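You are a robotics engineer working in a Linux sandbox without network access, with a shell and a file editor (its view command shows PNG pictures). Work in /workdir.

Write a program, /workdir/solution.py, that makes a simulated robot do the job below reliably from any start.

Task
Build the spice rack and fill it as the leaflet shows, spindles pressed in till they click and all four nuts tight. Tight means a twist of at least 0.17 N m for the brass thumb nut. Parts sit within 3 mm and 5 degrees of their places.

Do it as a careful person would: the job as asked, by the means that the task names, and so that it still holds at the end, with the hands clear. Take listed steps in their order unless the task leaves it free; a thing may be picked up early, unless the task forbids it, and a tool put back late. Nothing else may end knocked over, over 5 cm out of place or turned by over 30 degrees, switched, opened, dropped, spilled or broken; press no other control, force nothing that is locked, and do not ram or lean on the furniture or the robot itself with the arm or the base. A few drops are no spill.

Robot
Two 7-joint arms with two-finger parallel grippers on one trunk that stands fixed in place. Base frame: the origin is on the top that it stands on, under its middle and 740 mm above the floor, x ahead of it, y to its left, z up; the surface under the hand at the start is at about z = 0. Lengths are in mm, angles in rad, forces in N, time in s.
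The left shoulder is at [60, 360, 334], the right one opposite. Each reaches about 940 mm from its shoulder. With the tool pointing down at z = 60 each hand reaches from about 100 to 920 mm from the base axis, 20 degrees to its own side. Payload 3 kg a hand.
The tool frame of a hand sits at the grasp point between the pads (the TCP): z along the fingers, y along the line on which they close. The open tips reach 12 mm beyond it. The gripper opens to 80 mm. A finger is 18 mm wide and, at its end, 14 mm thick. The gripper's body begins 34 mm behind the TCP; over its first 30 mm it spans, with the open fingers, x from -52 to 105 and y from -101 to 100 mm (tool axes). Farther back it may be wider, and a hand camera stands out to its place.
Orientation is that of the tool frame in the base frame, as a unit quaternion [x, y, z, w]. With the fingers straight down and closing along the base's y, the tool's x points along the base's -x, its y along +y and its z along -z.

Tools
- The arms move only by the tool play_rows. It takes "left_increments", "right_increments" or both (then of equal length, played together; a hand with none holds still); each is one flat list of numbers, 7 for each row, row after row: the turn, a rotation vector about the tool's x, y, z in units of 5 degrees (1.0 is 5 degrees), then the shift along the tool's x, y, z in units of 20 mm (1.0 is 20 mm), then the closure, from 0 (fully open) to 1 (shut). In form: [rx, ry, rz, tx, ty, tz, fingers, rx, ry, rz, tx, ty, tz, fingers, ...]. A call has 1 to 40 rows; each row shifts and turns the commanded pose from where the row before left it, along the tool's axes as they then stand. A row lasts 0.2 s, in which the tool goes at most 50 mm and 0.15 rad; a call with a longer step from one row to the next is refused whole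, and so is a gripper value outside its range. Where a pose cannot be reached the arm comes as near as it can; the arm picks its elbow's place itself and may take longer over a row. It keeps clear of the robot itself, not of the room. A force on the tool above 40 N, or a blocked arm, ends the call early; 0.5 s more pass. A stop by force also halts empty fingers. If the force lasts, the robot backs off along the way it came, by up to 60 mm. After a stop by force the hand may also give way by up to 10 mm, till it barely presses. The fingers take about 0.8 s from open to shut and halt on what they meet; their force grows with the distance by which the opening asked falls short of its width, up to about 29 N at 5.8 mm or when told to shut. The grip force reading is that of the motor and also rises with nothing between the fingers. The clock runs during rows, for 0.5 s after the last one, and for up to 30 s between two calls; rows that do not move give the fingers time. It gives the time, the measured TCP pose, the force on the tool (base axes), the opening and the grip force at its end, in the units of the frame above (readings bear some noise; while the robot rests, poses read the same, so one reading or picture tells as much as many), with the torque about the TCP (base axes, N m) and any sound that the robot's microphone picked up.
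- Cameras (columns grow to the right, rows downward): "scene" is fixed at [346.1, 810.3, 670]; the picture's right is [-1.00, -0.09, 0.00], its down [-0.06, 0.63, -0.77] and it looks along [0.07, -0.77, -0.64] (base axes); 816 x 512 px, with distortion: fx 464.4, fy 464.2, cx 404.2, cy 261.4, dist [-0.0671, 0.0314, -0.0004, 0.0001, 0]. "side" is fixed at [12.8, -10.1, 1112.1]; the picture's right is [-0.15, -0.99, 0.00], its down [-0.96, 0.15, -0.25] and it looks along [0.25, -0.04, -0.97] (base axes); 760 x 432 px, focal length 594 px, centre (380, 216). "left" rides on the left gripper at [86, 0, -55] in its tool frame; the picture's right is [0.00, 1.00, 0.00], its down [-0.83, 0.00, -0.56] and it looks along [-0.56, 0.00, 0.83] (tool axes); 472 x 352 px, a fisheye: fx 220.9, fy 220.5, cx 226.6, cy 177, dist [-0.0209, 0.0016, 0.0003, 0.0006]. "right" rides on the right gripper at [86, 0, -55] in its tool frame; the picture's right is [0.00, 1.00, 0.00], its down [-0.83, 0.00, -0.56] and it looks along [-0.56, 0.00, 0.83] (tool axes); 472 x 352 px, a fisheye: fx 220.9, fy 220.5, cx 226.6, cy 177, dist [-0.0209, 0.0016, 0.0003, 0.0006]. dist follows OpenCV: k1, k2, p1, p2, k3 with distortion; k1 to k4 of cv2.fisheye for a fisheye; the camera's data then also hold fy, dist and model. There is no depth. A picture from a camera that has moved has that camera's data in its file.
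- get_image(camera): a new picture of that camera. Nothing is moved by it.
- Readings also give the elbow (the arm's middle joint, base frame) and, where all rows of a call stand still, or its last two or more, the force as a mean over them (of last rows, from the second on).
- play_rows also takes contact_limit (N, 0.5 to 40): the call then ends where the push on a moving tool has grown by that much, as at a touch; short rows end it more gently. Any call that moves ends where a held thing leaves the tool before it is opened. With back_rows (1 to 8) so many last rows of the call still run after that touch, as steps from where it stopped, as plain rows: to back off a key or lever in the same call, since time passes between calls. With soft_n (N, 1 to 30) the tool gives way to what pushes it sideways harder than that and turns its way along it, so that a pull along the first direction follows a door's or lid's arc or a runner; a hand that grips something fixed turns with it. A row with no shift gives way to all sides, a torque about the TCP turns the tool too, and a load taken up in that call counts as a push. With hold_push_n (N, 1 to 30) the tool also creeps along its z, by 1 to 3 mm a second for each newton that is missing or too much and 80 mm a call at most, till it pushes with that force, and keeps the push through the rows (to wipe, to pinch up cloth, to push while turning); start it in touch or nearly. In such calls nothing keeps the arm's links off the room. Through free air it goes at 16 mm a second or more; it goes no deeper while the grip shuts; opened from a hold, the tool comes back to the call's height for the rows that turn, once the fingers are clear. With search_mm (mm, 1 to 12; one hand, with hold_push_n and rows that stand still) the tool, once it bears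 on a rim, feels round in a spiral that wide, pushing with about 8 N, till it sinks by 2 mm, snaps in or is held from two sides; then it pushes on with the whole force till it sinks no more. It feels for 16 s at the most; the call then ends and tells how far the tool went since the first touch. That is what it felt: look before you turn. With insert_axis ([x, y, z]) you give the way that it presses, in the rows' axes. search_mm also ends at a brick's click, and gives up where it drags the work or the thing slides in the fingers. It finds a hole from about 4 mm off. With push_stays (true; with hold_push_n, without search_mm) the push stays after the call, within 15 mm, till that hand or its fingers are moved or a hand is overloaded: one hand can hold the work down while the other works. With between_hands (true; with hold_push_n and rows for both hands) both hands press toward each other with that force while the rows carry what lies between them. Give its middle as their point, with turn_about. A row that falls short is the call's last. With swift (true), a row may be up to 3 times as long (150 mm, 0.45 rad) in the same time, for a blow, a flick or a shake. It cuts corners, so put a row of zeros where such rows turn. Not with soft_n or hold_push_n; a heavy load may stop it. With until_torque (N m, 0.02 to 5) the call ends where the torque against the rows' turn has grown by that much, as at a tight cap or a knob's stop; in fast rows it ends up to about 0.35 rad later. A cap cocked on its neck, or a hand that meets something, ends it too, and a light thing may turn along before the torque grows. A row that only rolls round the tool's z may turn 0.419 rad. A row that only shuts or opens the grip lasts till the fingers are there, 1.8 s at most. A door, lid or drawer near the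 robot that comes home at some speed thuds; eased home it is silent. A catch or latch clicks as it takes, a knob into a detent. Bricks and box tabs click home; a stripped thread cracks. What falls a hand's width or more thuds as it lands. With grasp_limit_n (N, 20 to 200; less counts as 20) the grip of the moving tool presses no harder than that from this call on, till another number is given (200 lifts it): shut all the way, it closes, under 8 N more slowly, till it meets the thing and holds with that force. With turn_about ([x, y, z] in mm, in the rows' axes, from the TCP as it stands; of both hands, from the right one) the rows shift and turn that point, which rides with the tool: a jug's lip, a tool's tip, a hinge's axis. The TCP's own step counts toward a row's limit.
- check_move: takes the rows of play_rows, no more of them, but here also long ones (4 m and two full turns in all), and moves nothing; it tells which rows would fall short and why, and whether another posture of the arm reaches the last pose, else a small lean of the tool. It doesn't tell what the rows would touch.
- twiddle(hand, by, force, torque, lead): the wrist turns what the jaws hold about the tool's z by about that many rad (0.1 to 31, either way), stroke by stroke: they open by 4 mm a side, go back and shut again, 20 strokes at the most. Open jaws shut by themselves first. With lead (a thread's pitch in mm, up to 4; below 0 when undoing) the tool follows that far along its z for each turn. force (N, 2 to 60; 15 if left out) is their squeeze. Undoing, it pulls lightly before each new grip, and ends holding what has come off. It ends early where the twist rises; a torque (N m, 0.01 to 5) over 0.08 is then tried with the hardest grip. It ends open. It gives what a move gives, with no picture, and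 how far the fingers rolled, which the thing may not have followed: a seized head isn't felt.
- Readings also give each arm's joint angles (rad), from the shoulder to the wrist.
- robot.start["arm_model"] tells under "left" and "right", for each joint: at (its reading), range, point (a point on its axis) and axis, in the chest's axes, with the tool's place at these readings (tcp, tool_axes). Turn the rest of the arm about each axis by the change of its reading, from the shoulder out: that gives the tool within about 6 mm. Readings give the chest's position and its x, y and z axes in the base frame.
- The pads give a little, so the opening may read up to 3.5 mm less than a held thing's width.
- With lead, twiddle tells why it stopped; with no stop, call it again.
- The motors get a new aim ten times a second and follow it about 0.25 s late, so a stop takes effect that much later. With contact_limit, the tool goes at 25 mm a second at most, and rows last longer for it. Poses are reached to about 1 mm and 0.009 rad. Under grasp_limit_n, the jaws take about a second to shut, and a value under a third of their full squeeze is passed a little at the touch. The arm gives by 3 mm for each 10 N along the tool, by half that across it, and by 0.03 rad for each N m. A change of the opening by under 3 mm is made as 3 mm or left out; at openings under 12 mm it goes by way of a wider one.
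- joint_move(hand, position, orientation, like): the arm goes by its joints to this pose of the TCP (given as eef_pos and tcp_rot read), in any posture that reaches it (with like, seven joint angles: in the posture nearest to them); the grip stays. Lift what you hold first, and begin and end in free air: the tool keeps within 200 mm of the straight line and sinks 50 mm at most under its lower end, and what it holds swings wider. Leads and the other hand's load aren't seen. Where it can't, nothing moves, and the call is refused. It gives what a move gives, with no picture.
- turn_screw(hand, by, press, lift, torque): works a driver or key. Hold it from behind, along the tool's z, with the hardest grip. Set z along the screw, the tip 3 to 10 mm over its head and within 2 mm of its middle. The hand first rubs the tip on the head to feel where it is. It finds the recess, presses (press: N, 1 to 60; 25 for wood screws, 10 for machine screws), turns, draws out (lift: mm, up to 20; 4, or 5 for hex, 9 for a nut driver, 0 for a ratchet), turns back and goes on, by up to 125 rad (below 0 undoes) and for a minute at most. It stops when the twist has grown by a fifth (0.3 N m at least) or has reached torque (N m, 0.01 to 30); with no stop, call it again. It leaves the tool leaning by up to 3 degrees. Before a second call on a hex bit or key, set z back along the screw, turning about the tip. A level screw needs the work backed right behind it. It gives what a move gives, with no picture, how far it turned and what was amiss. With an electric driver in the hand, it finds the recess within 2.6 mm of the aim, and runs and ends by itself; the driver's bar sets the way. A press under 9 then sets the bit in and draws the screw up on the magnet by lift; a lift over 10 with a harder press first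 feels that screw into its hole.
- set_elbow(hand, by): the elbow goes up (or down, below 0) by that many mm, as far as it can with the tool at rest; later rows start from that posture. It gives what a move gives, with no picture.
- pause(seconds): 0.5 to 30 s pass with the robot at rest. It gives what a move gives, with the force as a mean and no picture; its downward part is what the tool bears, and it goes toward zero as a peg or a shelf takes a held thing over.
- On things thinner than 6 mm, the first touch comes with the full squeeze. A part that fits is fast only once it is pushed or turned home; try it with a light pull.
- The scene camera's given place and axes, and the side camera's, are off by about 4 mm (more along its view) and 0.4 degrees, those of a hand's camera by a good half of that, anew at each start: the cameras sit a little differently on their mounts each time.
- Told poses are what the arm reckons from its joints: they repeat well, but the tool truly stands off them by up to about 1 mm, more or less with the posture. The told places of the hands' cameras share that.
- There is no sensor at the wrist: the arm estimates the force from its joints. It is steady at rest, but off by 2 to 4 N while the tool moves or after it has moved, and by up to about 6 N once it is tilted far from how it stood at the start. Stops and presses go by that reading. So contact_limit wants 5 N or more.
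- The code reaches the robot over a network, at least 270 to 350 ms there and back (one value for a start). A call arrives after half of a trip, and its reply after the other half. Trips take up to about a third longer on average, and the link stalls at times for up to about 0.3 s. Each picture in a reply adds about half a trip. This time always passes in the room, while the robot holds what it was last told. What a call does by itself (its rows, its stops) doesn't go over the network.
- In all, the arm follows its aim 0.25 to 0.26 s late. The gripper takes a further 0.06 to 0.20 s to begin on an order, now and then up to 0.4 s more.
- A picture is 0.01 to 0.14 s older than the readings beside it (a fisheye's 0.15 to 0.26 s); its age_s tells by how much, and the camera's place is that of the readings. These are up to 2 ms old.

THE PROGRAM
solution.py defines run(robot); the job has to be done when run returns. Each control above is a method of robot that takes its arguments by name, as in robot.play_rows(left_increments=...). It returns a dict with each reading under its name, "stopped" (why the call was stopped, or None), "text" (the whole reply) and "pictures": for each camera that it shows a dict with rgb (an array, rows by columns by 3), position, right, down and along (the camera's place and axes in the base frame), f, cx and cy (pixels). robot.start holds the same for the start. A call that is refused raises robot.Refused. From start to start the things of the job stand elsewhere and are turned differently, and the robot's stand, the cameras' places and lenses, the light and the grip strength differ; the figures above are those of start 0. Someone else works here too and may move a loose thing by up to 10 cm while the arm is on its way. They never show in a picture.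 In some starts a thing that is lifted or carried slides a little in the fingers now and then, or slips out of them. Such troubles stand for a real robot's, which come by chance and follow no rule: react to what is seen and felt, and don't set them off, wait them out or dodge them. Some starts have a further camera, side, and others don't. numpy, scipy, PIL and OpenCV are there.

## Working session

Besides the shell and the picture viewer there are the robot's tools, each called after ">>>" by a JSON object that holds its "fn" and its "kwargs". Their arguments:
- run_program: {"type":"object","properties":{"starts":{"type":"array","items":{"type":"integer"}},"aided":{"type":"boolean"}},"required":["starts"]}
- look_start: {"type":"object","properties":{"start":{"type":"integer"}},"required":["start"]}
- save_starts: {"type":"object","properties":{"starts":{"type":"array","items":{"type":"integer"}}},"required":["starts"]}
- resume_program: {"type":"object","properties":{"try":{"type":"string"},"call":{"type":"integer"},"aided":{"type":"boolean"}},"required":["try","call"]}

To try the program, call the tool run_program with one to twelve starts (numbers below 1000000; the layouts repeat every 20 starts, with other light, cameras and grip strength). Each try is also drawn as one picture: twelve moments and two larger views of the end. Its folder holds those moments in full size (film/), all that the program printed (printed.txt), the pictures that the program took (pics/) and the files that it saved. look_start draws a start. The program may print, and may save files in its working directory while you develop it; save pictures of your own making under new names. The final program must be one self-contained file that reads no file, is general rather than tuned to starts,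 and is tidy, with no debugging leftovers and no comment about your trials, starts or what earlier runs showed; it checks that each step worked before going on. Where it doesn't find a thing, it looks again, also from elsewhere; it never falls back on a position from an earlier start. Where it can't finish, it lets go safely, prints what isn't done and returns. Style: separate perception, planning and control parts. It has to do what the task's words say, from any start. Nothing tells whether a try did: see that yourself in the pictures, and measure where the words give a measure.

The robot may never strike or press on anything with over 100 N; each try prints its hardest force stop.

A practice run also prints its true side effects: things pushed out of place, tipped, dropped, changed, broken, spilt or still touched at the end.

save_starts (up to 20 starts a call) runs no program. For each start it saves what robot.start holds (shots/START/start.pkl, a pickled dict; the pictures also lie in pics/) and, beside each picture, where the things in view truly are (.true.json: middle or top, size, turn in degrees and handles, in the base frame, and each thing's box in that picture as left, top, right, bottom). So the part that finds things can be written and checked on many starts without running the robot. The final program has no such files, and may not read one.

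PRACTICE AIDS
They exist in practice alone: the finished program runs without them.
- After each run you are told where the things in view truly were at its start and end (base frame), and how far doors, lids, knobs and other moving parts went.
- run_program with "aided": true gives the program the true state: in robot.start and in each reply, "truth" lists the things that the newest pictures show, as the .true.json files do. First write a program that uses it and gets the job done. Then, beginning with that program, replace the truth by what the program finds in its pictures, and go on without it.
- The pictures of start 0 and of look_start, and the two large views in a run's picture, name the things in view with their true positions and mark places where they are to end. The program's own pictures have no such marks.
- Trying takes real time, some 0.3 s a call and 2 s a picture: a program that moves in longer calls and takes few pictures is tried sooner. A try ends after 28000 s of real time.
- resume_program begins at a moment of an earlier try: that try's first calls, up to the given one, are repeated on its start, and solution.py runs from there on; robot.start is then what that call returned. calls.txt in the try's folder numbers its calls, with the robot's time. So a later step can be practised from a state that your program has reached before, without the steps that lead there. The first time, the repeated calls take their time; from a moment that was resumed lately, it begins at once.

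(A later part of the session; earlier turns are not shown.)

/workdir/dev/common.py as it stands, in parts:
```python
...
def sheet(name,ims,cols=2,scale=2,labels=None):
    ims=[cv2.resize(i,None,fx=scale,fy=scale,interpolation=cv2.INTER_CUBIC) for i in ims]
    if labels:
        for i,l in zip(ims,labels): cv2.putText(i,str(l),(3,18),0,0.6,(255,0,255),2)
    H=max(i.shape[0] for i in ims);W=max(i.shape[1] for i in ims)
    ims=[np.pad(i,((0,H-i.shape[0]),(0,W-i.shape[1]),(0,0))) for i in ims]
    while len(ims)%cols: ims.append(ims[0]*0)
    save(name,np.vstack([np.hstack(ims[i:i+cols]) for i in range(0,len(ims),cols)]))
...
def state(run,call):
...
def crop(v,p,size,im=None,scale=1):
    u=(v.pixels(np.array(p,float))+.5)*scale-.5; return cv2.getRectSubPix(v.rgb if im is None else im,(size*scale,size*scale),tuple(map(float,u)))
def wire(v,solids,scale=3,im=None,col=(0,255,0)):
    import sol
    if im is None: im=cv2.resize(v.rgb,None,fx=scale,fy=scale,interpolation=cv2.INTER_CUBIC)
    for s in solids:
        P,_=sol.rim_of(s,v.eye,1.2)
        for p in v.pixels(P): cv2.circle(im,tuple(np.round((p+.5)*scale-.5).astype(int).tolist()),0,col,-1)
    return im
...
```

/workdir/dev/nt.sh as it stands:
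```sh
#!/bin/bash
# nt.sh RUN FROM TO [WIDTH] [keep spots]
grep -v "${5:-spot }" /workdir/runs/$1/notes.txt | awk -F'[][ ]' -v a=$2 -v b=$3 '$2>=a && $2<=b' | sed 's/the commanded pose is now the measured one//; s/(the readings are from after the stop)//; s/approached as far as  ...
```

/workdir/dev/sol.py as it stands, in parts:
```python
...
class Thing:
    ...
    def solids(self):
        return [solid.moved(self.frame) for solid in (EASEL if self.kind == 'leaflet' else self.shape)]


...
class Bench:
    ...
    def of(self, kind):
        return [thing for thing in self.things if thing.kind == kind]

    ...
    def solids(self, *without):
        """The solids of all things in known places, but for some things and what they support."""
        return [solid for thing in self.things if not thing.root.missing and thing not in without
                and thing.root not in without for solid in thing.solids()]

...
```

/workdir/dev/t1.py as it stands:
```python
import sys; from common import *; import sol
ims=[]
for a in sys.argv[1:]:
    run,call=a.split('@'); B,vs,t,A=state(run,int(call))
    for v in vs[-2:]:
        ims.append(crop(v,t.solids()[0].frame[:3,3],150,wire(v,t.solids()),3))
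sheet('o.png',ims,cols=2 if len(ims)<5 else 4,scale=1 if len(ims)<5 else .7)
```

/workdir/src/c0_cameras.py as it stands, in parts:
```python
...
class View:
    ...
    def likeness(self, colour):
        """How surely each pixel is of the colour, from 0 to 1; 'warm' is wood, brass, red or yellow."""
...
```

```bash
cd /workdir; dev/nt.sh 028_start58 743 775 170 xxx | grep -v "twiddle"; dev/nt.sh 028_start60 718 845 150 xxx | grep -v "twiddle\|spot"; cd dev; cat plot.py | head -40; cat mc.py;  python3 t1.py 028_start60@757 028_start60@775 028_start60@840 028_start60@561 
```

```text
[743 2192s] INJECT yellow jar at [406. -3. 205.]
[746 2197s] SETBACK the yellow jar slipped out of the jaws
[774 2242s] spot yellow jar 1 0.80 0.72 [419. 180.]
[774 2242s] spot yellow jar 1 0.69 0.11 [424. 146.]
[774 2242s] spot yellow jar 2 0.49 0.50 [584. 133.]
[774 2242s] spot yellow jar 2 0.48 0.49 [588. 169.]
[774 2242s] spot yellow jar 2 0.46 0.34 [466. 231.]
[774 2242s] areas [(1, -12, -79), (2, -19, 19), (2, 4, 44)]
[774 2242s] SETBACK no hand gets the yellow jar to its place
[774 2242s] GAVE UP yellow jar: no hand gets the yellow jar to its place
[774 2242s] green jar by right cost 0.3 stance 0 tilt 0.0>0.0 x 0
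[718 1434s] SETBACK the yellow jar slipped out of the jaws
[748 1480s] areas [(1, 172, 43), (2, 170, 469), (2, 174, 343)]
[748 1480s] yellow jar by right cost 5.2 stance 2 tilt 0.1>0.1 x -8 to [433. -27.]
[757 1530s] areas [(2, 172, 962)]
[757 1530s] TRUE yellow jar [ 1.5 0.5 -0. ] tilt 90
[760 1539s] grip 49.6
[760 1539s] SETBACK the jaws did not close on the yellow jar
[762 1542s] yellow jar by right cost 6.4 stance 2 tilt 0.4>0.4 x -8 to [433. -27.]
[771 1588s] areas [(1, 160, 105), (1, 161, 88), (2, 161, 1555)]
[771 1588s] TRUE yellow jar [-0.9 0.7 -0. ] tilt 90
[771 1588s] SETBACK the way down is not as planned
[771 1588s] yellow jar by right cost 5.8 stance 2 tilt 0.4>0.4 x -8 to [433. -27.]
[775 1625s] areas [(1, 166, 740), (2, 162, 2096), (2, 162, 2095)]
[775 1625s] TRUE yellow jar [-0.9 1.4 -0. ] tilt 90
[778 1635s] grip 50.0
[778 1635s] SETBACK the jaws did not close on the yellow jar
[780 1638s] yellow jar by right cost 6.6 stance 2 tilt 0.4>0.4 x -8 to [433. -7.]
[786 1678s] areas [(2, 149, 1524)]
[786 1678s] TRUE yellow jar [ 0.1 0.2 -0. ] tilt 90
[786 1678s] SETBACK the way down is not as planned
[786 1678s] yellow jar by right cost 5.0 stance 2 tilt 0.0>0.0 x -8 to [433. -27.]
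[791 1717s] areas [(1, 149, 12), (2, 149, 1087), (2, 149, 1094)]
[791 1717s] TRUE yellow jar [-0.7 -0. -0. ] tilt 90
[794 1728s] grip 56.1
[794 1728s] SETBACK the jaws did not close on the yellow jar
[796 1731s] yellow jar by right cost 5.5 stance 2 tilt 0.0>0.0 x -8 to [433. -27.]
[805 1780s] areas [(2, 149, 857), (2, 150, 903)]
[805 1780s] TRUE yellow jar [ 1.8 -0.6 -0. ] tilt 90
[808 1790s] grip 56.1
[808 1790s] SETBACK the jaws did not close on the yellow jar
[810 1793s] yellow jar by right cost 5.9 stance 2 tilt 0.4>0.4 x -8 to [433. -27.]
[818 1839s] areas [(1, 151, 763), (1, 162, 597), (2, 152, 1902), (2, 152, 1901)]
[818 1839s] TRUE yellow jar [-0.4 0.8 -0. ] tilt 90
[821 1849s] grip 50.3
[821 1849s] SETBACK the jaws did not close on the yellow jar
[823 1853s] yellow jar by right cost 5.9 stance 2 tilt 0.4>0.4 x -8 to [433. -27.]
[830 1894s] areas [(1, 138, -204), (1, 145, -164)]
[830 1894s] SETBACK the way down is not as planned
[830 1894s] yellow jar by left cost 3.6 stance 1 tilt 0.0>0.0 x 0 to [433. -27.]
[843 1938s] grip 0.0
[843 1938s] SETBACK the jaws did not close on the yellow jar
[843 1938s] GAVE UP yellow jar: the jaws did not close on the yellow jar
[845 1942s] green jar by right cost 0.7 stance 0 tilt 0.1>0.1 x 0
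from common import *
import sol,sys
from sol import *
from feas import setup
def plot(T,A,n,extra=()):
    im=np.full((420,760,3),255,np.uint8)
    def px(P): return np.round(np.column_stack([380-P[:,1]*.5,340-P[:,0]*.5])).astype(np.int32)
    C={'red jar':(220,0,0),'green jar':(0,160,0),'yellow jar':(220,200,0),'black jar':(0,0,0),'nut':(255,120,0),'leaflet':(150,150,255)}
    so=[(s,(120,120,120)) for s in POLE[:2]+A['left'].chain.stand+A['right'].chain.stand]+[(s,C.get(t.kind,(140,70,20))) for t in T for s in t.solids()]
    for s,c in so:
        if s.is_round: a=np.linspace(0,6.28,24); P=np.column_stack([np.cos(a)*s.half[0],np.sin(a)*s.half[0],0*a])
        else: P=np.array([[i,j,k] for i in(-1,1) for j in(-1,1) for k in(-1,1)])*s.half
        cv2.polylines(im,[cv2.convexHull(px(carry(s.frame,P)))],True,c,1)
    for y in(360,-360): cv2.circle(im,tuple(px(np.array([[60,y]]))[0].tolist()),150,(200,230,200),1)
    cv2.putText(im,str(n),(5,25),0,.9,(255,0,255),2); return im
if __name__=='__main__':
    ims=[]
    for n in map(int,sys.argv[1:]):
        A,T=setup(n); ims.append(plot(T,A,n))
    sheet('o.png',ims,2,1)
"mc.py KIND N SEED: share of fallen poses that the planner can recover"
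from common import *
import sol,sys,time,glob,copy
kind,N,seed=sys.argv[1],int(sys.argv[2]),int(sys.argv[3]); rng=np.random.default_rng(seed)
CACHE='/workdir/dev/picks.pkl'
if not os.path.exists(CACHE):
    out=[]
    for d in sorted(glob.glob('/workdir/runs/025*')+glob.glob('/workdir/runs/027*')):
        run=d.split('/')[-1]; st=pickle.load(open(d+'/log.stream','rb')); recs=stream(d+'/states.stream'); seen=set()
        for a,b in zip(recs,recs[1:]):
            if a[1]=='follow' and b[1]=='load' and a[3] is not None and not any(r[3] for r in a[4]): out.append((run,a[0],b[3],a[3],a[4],{k:v for k,v in st.items() if k!='truth'} if not seen else None)); seen.add(1)
    pickle.dump(out,open(CACHE,'wb'))
P=pickle.load(open(CACHE,'rb')); ST={p[0]:p[5] for p in P if p[5]}
P=[p for p in P if kind in p[2] and p[4][p[3]][0] in (p[2],"holder") and all(abs(r[1][2,2])>.9 for r in p[4] if r[1] is not None)]
ok=0; n=0; only=[int(x) for x in os.environ.get('ONLY','').split(',') if x]
for trial in range(N):
    rng=np.random.default_rng([seed,trial])
    if only and trial not in only: continue
    run,call,k,ti,rows,_=P[rng.integers(len(P))]
    class R: start=ST[run]
    J=sol.Job(R); B=J.bench; B.things=[]
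    for row in rows:
        kk,p,s,m,f=row[:5]
        t={'leaflet':B.leaflet,'shelf':B.shelf,'holder':B.holder}.get(kk) or sol.Thing(kk); t.place,t.missing,t.fitted=p,m,f
        t.support={'shelf':B.shelf,'holder':B.holder}.get(s); B.things.append(t)
    t=B.things[ti] if B.things[ti].kind==k else [x for x in B.things if x.kind==k and x.support is B.holder][0]
    taken=[x for x in B.things if x.kind==k and x.support is B.shelf and x is not t]
    seat=[s for s in J.seats if s.kind==k and all(np.linalg.norm(s.place[:2,3]-x.place[:2,3])>5 for x in taken)][0]
    for x in taken: x.fitted=True
    a,b=t.frame[:2,3],(B.shelf.frame@seat.place)[:2,3]; t.support=None; t.seat=None; t.fitted=False
    stance=int(os.environ.get('STANCE',1))
    while True:
        c=a+(b-a)*(0 if rng.uniform()<.45 else rng.uniform())+rng.normal(0,45,2)
        t.place=sol.on_table(*c,rng.uniform(-np.pi,np.pi))@sol.STANCES[k][stance]
        sp=np.concatenate([s.spheres() for s in t.solids()])
        if sol.gap_to_solids(sp[None,:,:3],sp[:,3],B.solids(t)+B.fixed)[0]>-1.5: break
    if os.environ.get("HOOK"): exec(open(os.environ["HOOK"]).read()); continue
    gap=sol.gap_to_solids(sp[None,:,:3],sp[:,3],B.shelf.solids())[0]; steps=[]; t0=time.time(); done=False; p0=t.place
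    for step in range(6):
        tr=J.planner.next_transfer(seat)
        if tr is None: break
        steps.append(f'{"" if tr.thing is t else tr.thing.kind}{type(tr).__name__[0] if type(tr).__name__!="Transfer" else ""}{tr.cost:.0f}')
        if tr.seat:
            if tr.thing is t: done=True; break
            B.things.remove(tr.thing)
        else: tr.thing.place=tr.goal; tr.thing.place=tr.thing.footing@tr.thing.bearing
    n+=1; ok+=done
    if not done or os.environ.get('V'): print(trial,run[4:],call,np.round(c),'rack %.0f'%gap,'leaf %.0f'%sol.gap_to_solids(sp[None,:,:3],sp[:,3],B.leaflet.solids())[0],'hold %.0f'%sol.gap_to_solids(sp[None,:,:3],sp[:,3],B.holder.solids())[0],'base %.0f'%min(np.hypot(c[0]-60,abs(c[1])-360),np.hypot(*c)),steps,'OK' if done else 'FAIL','%.0fs'%(time.time()-t0),flush=True)
print(kind,ok,'of',n)
```

View /workdir/dev/o.png

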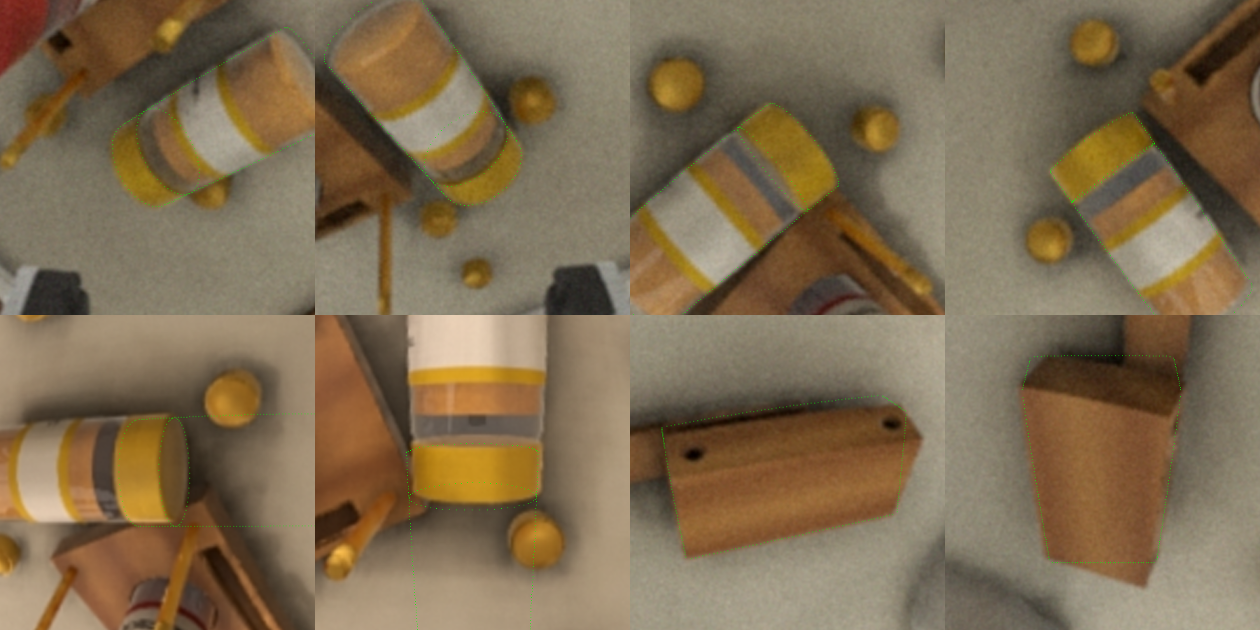

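```bash
cd /workdir/dev; cat rf.py; cat ../src/c0_cameras.py | sed -n 60,167p; cat > t2.py <<'E'
from common import *; import sol
B,vs,t,A=state('028_start58',774)
p=np.array([463,171,22.]); vs=sorted(vs,key=lambda v:np.linalg.norm(v.eye-p))[:4]
j=B.of('yellow jar')[0]
ims=[crop(v,p,80,wire(v,j.solids(),4),4) for v in vs]+[crop(v,p,80,cv2.resize((255*np.clip(np.dstack([v.likeness('yellow')]*3),0,1)).astype(np.uint8),None,fx=4,fy=4),4) for v in vs]
sheet('o.png',ims,4,1)
E
python3 t2.py
```

```text
"regression of fallen things: rf.py KIND RUN.."
from common import *
import sol,sys,time
kind=sys.argv[1]; out=[]
verbose=os.environ.get('V')
sol.note=lambda t,l=1: out.append(t)
def report(run,call,tag,t,vs,dt):
    T=[x for v in vs[::-1] for x in v.truth or [] if NAMES.get(x['name'],x['name'])==t.kind]
    if t.missing: s='MISSING; lying: '+str({tuple(x['centre']) for x in T if x['tilt']>20})
    else:
        c=t.footing[:2,3]; x=min(T,key=lambda x:np.linalg.norm(c-x['centre'][:2])) if T else None
        s=f'st {t.stance} at {np.round(c)} axis {np.degrees(np.arctan2(t.frame[1,2],t.frame[0,2]))*(t.stance>0):.0f} '
        if x: s+=f'err {np.round(c-x["centre"][:2])} z{x["centre"][2]:.0f} tilt {x["tilt"]} yaw {x["yaw"]:.0f}'+(' WRONG' if (x['tilt']>45)!=(t.stance>0) or np.linalg.norm(c-x['centre'][:2])>6 else '')
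    print(run[4:],call,tag,t.kind,s,'%.0fs'%dt,[o[8:] for o in out if 'areas' in o][-1:] if os.environ.get('A') else '')
    if verbose: print('\n'.join(out))
    out.clear()
for arg in sys.argv[2:]:
    run,*only=arg.split('@'); only=[int(x) for x in only[0].split(',')] if only else None
    for tag in('stock','follow'):
        n=0
        for call,B,vs,t,A in states(run,tag):
            if only and call not in only: continue
            if tag=='follow':
                if t and kind in t.kind and t.fallen:
                    t0=time.time(); B.follow_up(vs,t); report(run,call,tag,t,vs,time.time()-t0)
            else:
                for t in B.things:
                    if kind in t.kind and (t.fallen or t.missing and call>100) and t.support is None and n<int(os.environ.get('N',4)):
                        n+=1; t.missing=t.fallen=True; t.place=sol.on_table(300,0); t0=time.time()
                        S=sol.Search(vs,B.fixed); S.leave_out(B.solids()); B._spot(t,S,(4,2,2)); report(run,call,tag,t,vs,time.time()-t0)


def nearest_hit(eye, rays, solids):
    """How far each ray goes till it meets one of the solids."""
    depth = np.full(rays.shape[:-1], np.inf)
    for solid in solids:
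        towards = solid.frame[:3, 3] - eye
        distance, radius = np.linalg.norm(towards), np.linalg.norm(solid.half)
        near = rays @ towards > (np.sqrt(distance ** 2 - radius ** 2) if distance > radius else -np.inf)
        if near.any():
            depth[near] = np.minimum(depth[near], solid.hit(eye, rays[near]))
    return depth


class View:
    """One picture of a hand camera, with colours taken relative to the table's.

    `limbs` are the spheres (x, y, z, radius) that the arms filled when it was taken, and `load` is the
    shape of what the hand held, in the tool frame.
    """

    def __init__(self, picture, lens, tool, opening, limbs, load=()):
        self.lens, self.opening, self.limbs, self.load = lens, opening, limbs, load
        self.told = camera_pose(picture)
        lens.seats.append(inverse(tool) @ self.told)
        self.tool = self.told @ inverse(lens.seat)
        self.rgb = picture['rgb']
        self.table_colour = self._table_colour()

    @property
    def frame(self):
        return self.told @ self.lens.error

    @property
    def eye(self):
        return self.frame[:3, 3]

    def hand(self, margin=2.0, loaded=True):
        solids = hand_solids(self.opening) + list(self.load if loaded else ())
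        return [solid.grown(margin).moved(self.tool) for solid in solids]

    def pixels(self, points, frame=None):
        frame = self.frame if frame is None else frame
        return self.lens.pixels((points - frame[:3, 3]) @ frame[:3, :3])

    def shows(self, points, border=3):
        pixels = self.pixels(points)
        within = ((pixels > border) & (pixels < self.lens.size - 1 - border)).all(-1)
        return within & (unit(points - self.eye) @ self.frame[:3, 2] > np.cos(1.04 - border / self.lens.focal[0]))

    def sees(self, points, solids):
        """Which points are in the picture with none of the solids, and no part of the hand, before them."""
        ranges = np.linalg.norm(points - self.eye, axis=-1)
        return self.shows(points) & (nearest_hit(self.eye, unit(points - self.eye), solids + self.hand()) > ranges - 2)

    def depth(self, solids, spheres=()):
        """Distance to the solids and spheres for every second pixel."""
        depth = nearest_hit(self.eye, self.lens.grid_rays @ self.frame[:3, :3].T, solids)
        for sphere in spheres:
            towards = (sphere[:3] - self.eye) @ self.frame[:3, :3]
            edge = np.sqrt(max(towards @ towards - sphere[3] ** 2, 1.0))
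            depth[(self.lens.grid_rays @ towards > edge) & (depth > edge)] = edge
        return depth

    def sight(self, solids, spheres=()):
        """How far each pixel sees before it comes near the solids or spheres."""
        depth = np.where(self.lens.lit, np.minimum(self.depth(solids, spheres), FAR), 0).astype(np.float32)
        depth = cv2.erode(depth, np.ones((3, 3), np.uint8), borderValue=0)
        return cv2.resize(depth, tuple(self.lens.size.tolist()), interpolation=cv2.INTER_NEAREST)

    def _table_colour(self):
        rays = self.lens.grid_rays @ self.frame[:3, :3].T
        ground = self.eye + rays * (self.eye[2] / np.maximum(-rays[..., 2:], 0.05))
        colours = cv2.resize(self.rgb, rays.shape[1::-1], interpolation=cv2.INTER_AREA).astype(float) + 1
        plain = (self.lens.lit & np.isinf(self.depth(self.hand(4.0))) & (colours.min(-1) > 45)
                 & (colours.max(-1) < 1.7 * colours.min(-1)))
        on_top = plain & (ground[..., 0] > -50) & (ground[..., 0] < 650) & (np.abs(ground[..., 1]) < 520)
        chosen = colours[on_top if on_top.sum() > 1500 else plain if plain.any() else self.lens.lit]
        return np.median(chosen / chosen[:, 1:2], 0) * np.percentile(chosen[:, 1], 60)

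    def relative(self, blur=0.6):
        return cv2.GaussianBlur((self.rgb / self.table_colour).astype(np.float32), (0, 0), blur) + 0.03

    def contrast(self, colour):
        """A picture that is about 0 on the table and about 1 on things of the colour."""
        red, green, blue = cv2.split(self.relative())
        if colour == 'green':
            return (green - red) / (green + red) / 0.38
        if colour == 'black':
            return (0.95 - np.maximum(red, green)) / 0.62
        return (red - blue) / (0.45 if colour == 'warm' else 0.7)

    def likeness(self, colour):
        """How surely each pixel is of the colour, from 0 to 1; 'warm' is wood, brass, red or yellow."""
        red, green, blue = cv2.split(self.relative())
        warmth, redness = np.log(red / blue), np.log(red / green)
        dark = ramp(0.56 - np.maximum(red, green) + np.clip(-warmth, 0, 0.2), 0, 0.14)
        if colour == 'table':
            return ramp(0.3 - np.abs(warmth), 0, 0.14) * ramp(0.16 - np.abs(redness), 0, 0.08) * (1 - dark)
        if colour == 'warm':
            return cv2.morphologyEx(ramp(warmth, 0.25, 0.55) * ramp(redness, 0.0, 0.08), cv2.MORPH_CLOSE, np.ones((3, 3)))
        if colour == 'red':
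            return ramp(redness, 0.35, 0.6) * ramp(redness - 0.65 * warmth, 0, 0.15)
        if colour == 'yellow':
            return ramp(warmth, 0.5, 0.85) * ramp(0.3 * warmth - redness, 0, 0.08) * ramp(redness, -0.1, 0)
        if colour == 'green':
            return ramp(-redness, 0.2, 0.38) * ramp(-warmth, -0.2, 0)
        return dark * ramp(0.15 - warmth, 0, 0.15) * ramp(redness, -0.35, -0.2)
```

View /workdir/dev/o.png

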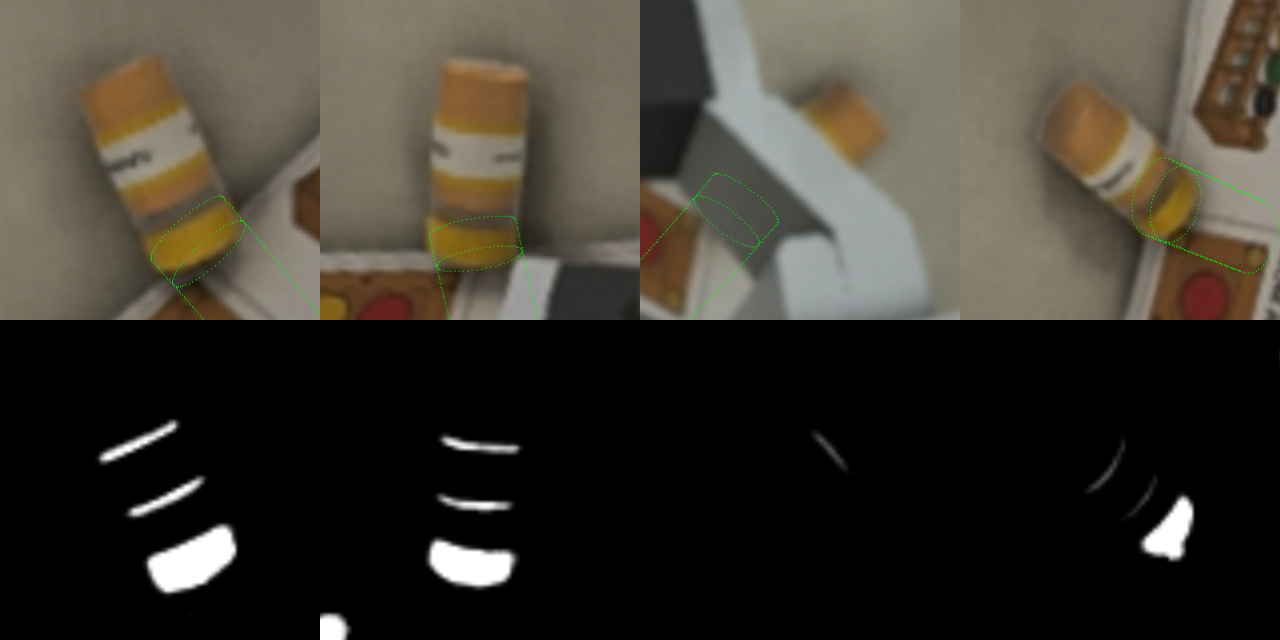

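```bash
cd /workdir/dev; cat calls.py | head -20; python3 calls.py 028_start56@477,478,479 028_start56@1113,1114,1115,1116 2>&1 | cut -c1-260; cd ..; dev/nt.sh 028_start56 1106 1118 150 xxx; dev/nt.sh 028_start57 461 554 150 xxx | grep -v "twiddle\|spot"; cd dev; python3 t1.py 028_start57@493 028_start57@534 028_start57@545 028_start57@554
```

```text
from common import *
import sys
for a in sys.argv[1:]:
  run,cs=a.split('@'); st,it=log(run); print(run)
  for c in map(int,cs.split(',')):
    n,k,r=it[c-1]; h=k.get('hand') or k.get('camera') or ('left' if 'left_increments' in k else 'right')
    if isinstance(r,str) or n=='get_image': print(c,n); continue
    print(c,n[:5],len(k.get(h+'_increments',[]))//7,k.get('contact_limit',''),r[h+'_eef_pos'],'F',r[h+'_ft_force'],'o',r[h+'_opening'],r[h+'_grip_force'],np.round(r[h+'_joint angles'],2),(r['stopped'] or '')[:70])
028_start56
477 play_ 1  [479.9, 81.8, 124.4] F [-1.5, 2.3, 1.3] o 30.4 0.1 [ 1.06  0.78 -0.17  1.46 -0.27  1.46 -0.55] 
478 play_ 11 12 [480.1, 81.3, 16.3] F [-0.3, 2.0, 0.3] o 30.4 0.0 [ 1.03  0.98 -0.15  1.4  -0.27  1.33 -0.5 ] 
479 play_ 1  [480.0, 81.4, 16.4] F [-0.2, 2.0, 0.3] o 0.0 20.6 [ 1.03  0.98 -0.15  1.4  -0.27  1.33 -0.5 ] 
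028_start56
1113 joint 0  [483.0, 237.3, 124.2] F [-1.9, 1.2, 2.6] o 30.0 0.0 [ 1.5   1.16 -0.65  1.06 -0.18  1.32 -1.18] 
1114 get_image
1115 play_ 1  [482.0, 237.6, 124.3] F [-1.2, 1.2, 1.8] o 30.0 0.0 [ 1.5   1.16 -0.65  1.06 -0.18  1.32 -1.18] 
1116 play_ 11 12 [482.5, 236.9, 16.3] F [-0.8, 1.3, 2.2] o 30.0 0.0 [ 1.42  1.37 -0.58  0.9  -0.17  1.28 -1.1 ] 
[1106 2166s] spindle by right cost 2.6 stance 2 tilt 0.8>0.8 x -10
[1114 2186s] spot spindle 2 0.96 0.94 [524. 196.]
[1114 2186s] spot spindle 2 0.95 0.94 [524. 196.]
[1114 2186s] TRUE spindle [1.2 0.1 0.5] tilt 90
[1117 2195s] grip 12.4 miss [ 0.2 -0.2 -0.3]
[461 1232s] SETBACK the nut slipped out of the jaws
[486 1271s] areas [(0, 0, 407), (1, -15, 378), (2, 0, 373), (3, -90, 426)]
[486 1271s] nut by right cost 5.3 stance 3 tilt 0.8>0.4 x -6 to [520. 93.]
[493 1286s] areas [(0, -90, 896), (0, -90, 897), (1, -178, 863), (1, -89, 902), (2, -134, 862), (2, -92, 905), (3, 179, 950), (3, -90, 958)]
[493 1286s] hole -0.08
[493 1286s] SETBACK the way down is not as planned
[493 1286s] nut by left cost 1.6 stance 0 tilt 0.0>0.0 x 0
[503 1305s] TRUE nut [-0.3 0.3 0.5] tilt 0
[503 1305s] hole -0.18
[506 1314s] grip 21.1 miss [-0.3 0.3 0.5]
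[514 1326s] TRUE held nut [-0.5 -0.3 -0.3] tilt 0
[514 1326s] load z 0.5 pitch -0.0 0.32>0.71 n17
[514 1326s] TRUE shelf [ 0.8 -0.7 0.5] tilt 0 yaw 0.7
[517 1334s] down [ 0.2 -0. 10.1]
[518 1351s] play_rows: the left tool went since the first touch: [0.8, 0.6, -5.3]
[518 1351s] felt [-0.5 0.4 4.5]
[520 1414s] nut 16.0 [-0.6 0.1 -2. ]
[522 1476s] nut 16.0 [-1.1 2.3 0.7]
[524 1512s] nut 5.7 [1.4 2.3 1.7]
[527 1528s] nut by left cost 3.1 stance 0 tilt 0.4>0.4 x 0 to [460. 100.]
[534 1540s] areas [(0, -90, 622), (0, -90, 623), (1, -174, 565), (1, -84, 640), (2, -35, 565), (2, -87, 660), (3, 179, 649), (3, -90, 628)]
[534 1540s] hole -0.08
[534 1540s] SETBACK the way down is not as planned
[534 1540s] nut by right cost 5.0 stance 2 tilt 0.4>0.4 x -5 to [528. 80.]
[545 1589s] hole -0.26
[547 1594s] SETBACK the fingers met something above the nut
[548 1595s] nut by right cost 6.0 stance 2 tilt 0.4>0.4 x -5 to [528. 80.]
[554 1634s] areas [(0, -83, 552), (0, -83, 554), (1, -172, 509), (1, -81, 539), (2, -6, 513), (2, -81, 568), (3, -173, 567), (3, -83, 567)]
[554 1634s] hole -0.23
[554 1634s] SETBACK the way down is not as planned
[554 1634s] SETBACK no hand gets the nut to its place
[554 1634s] GAVE UP nut: no hand gets the nut to its place
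[554 1634s] red jar by left cost 0.3 stance 0 tilt 0.0>0.0 x 0
```

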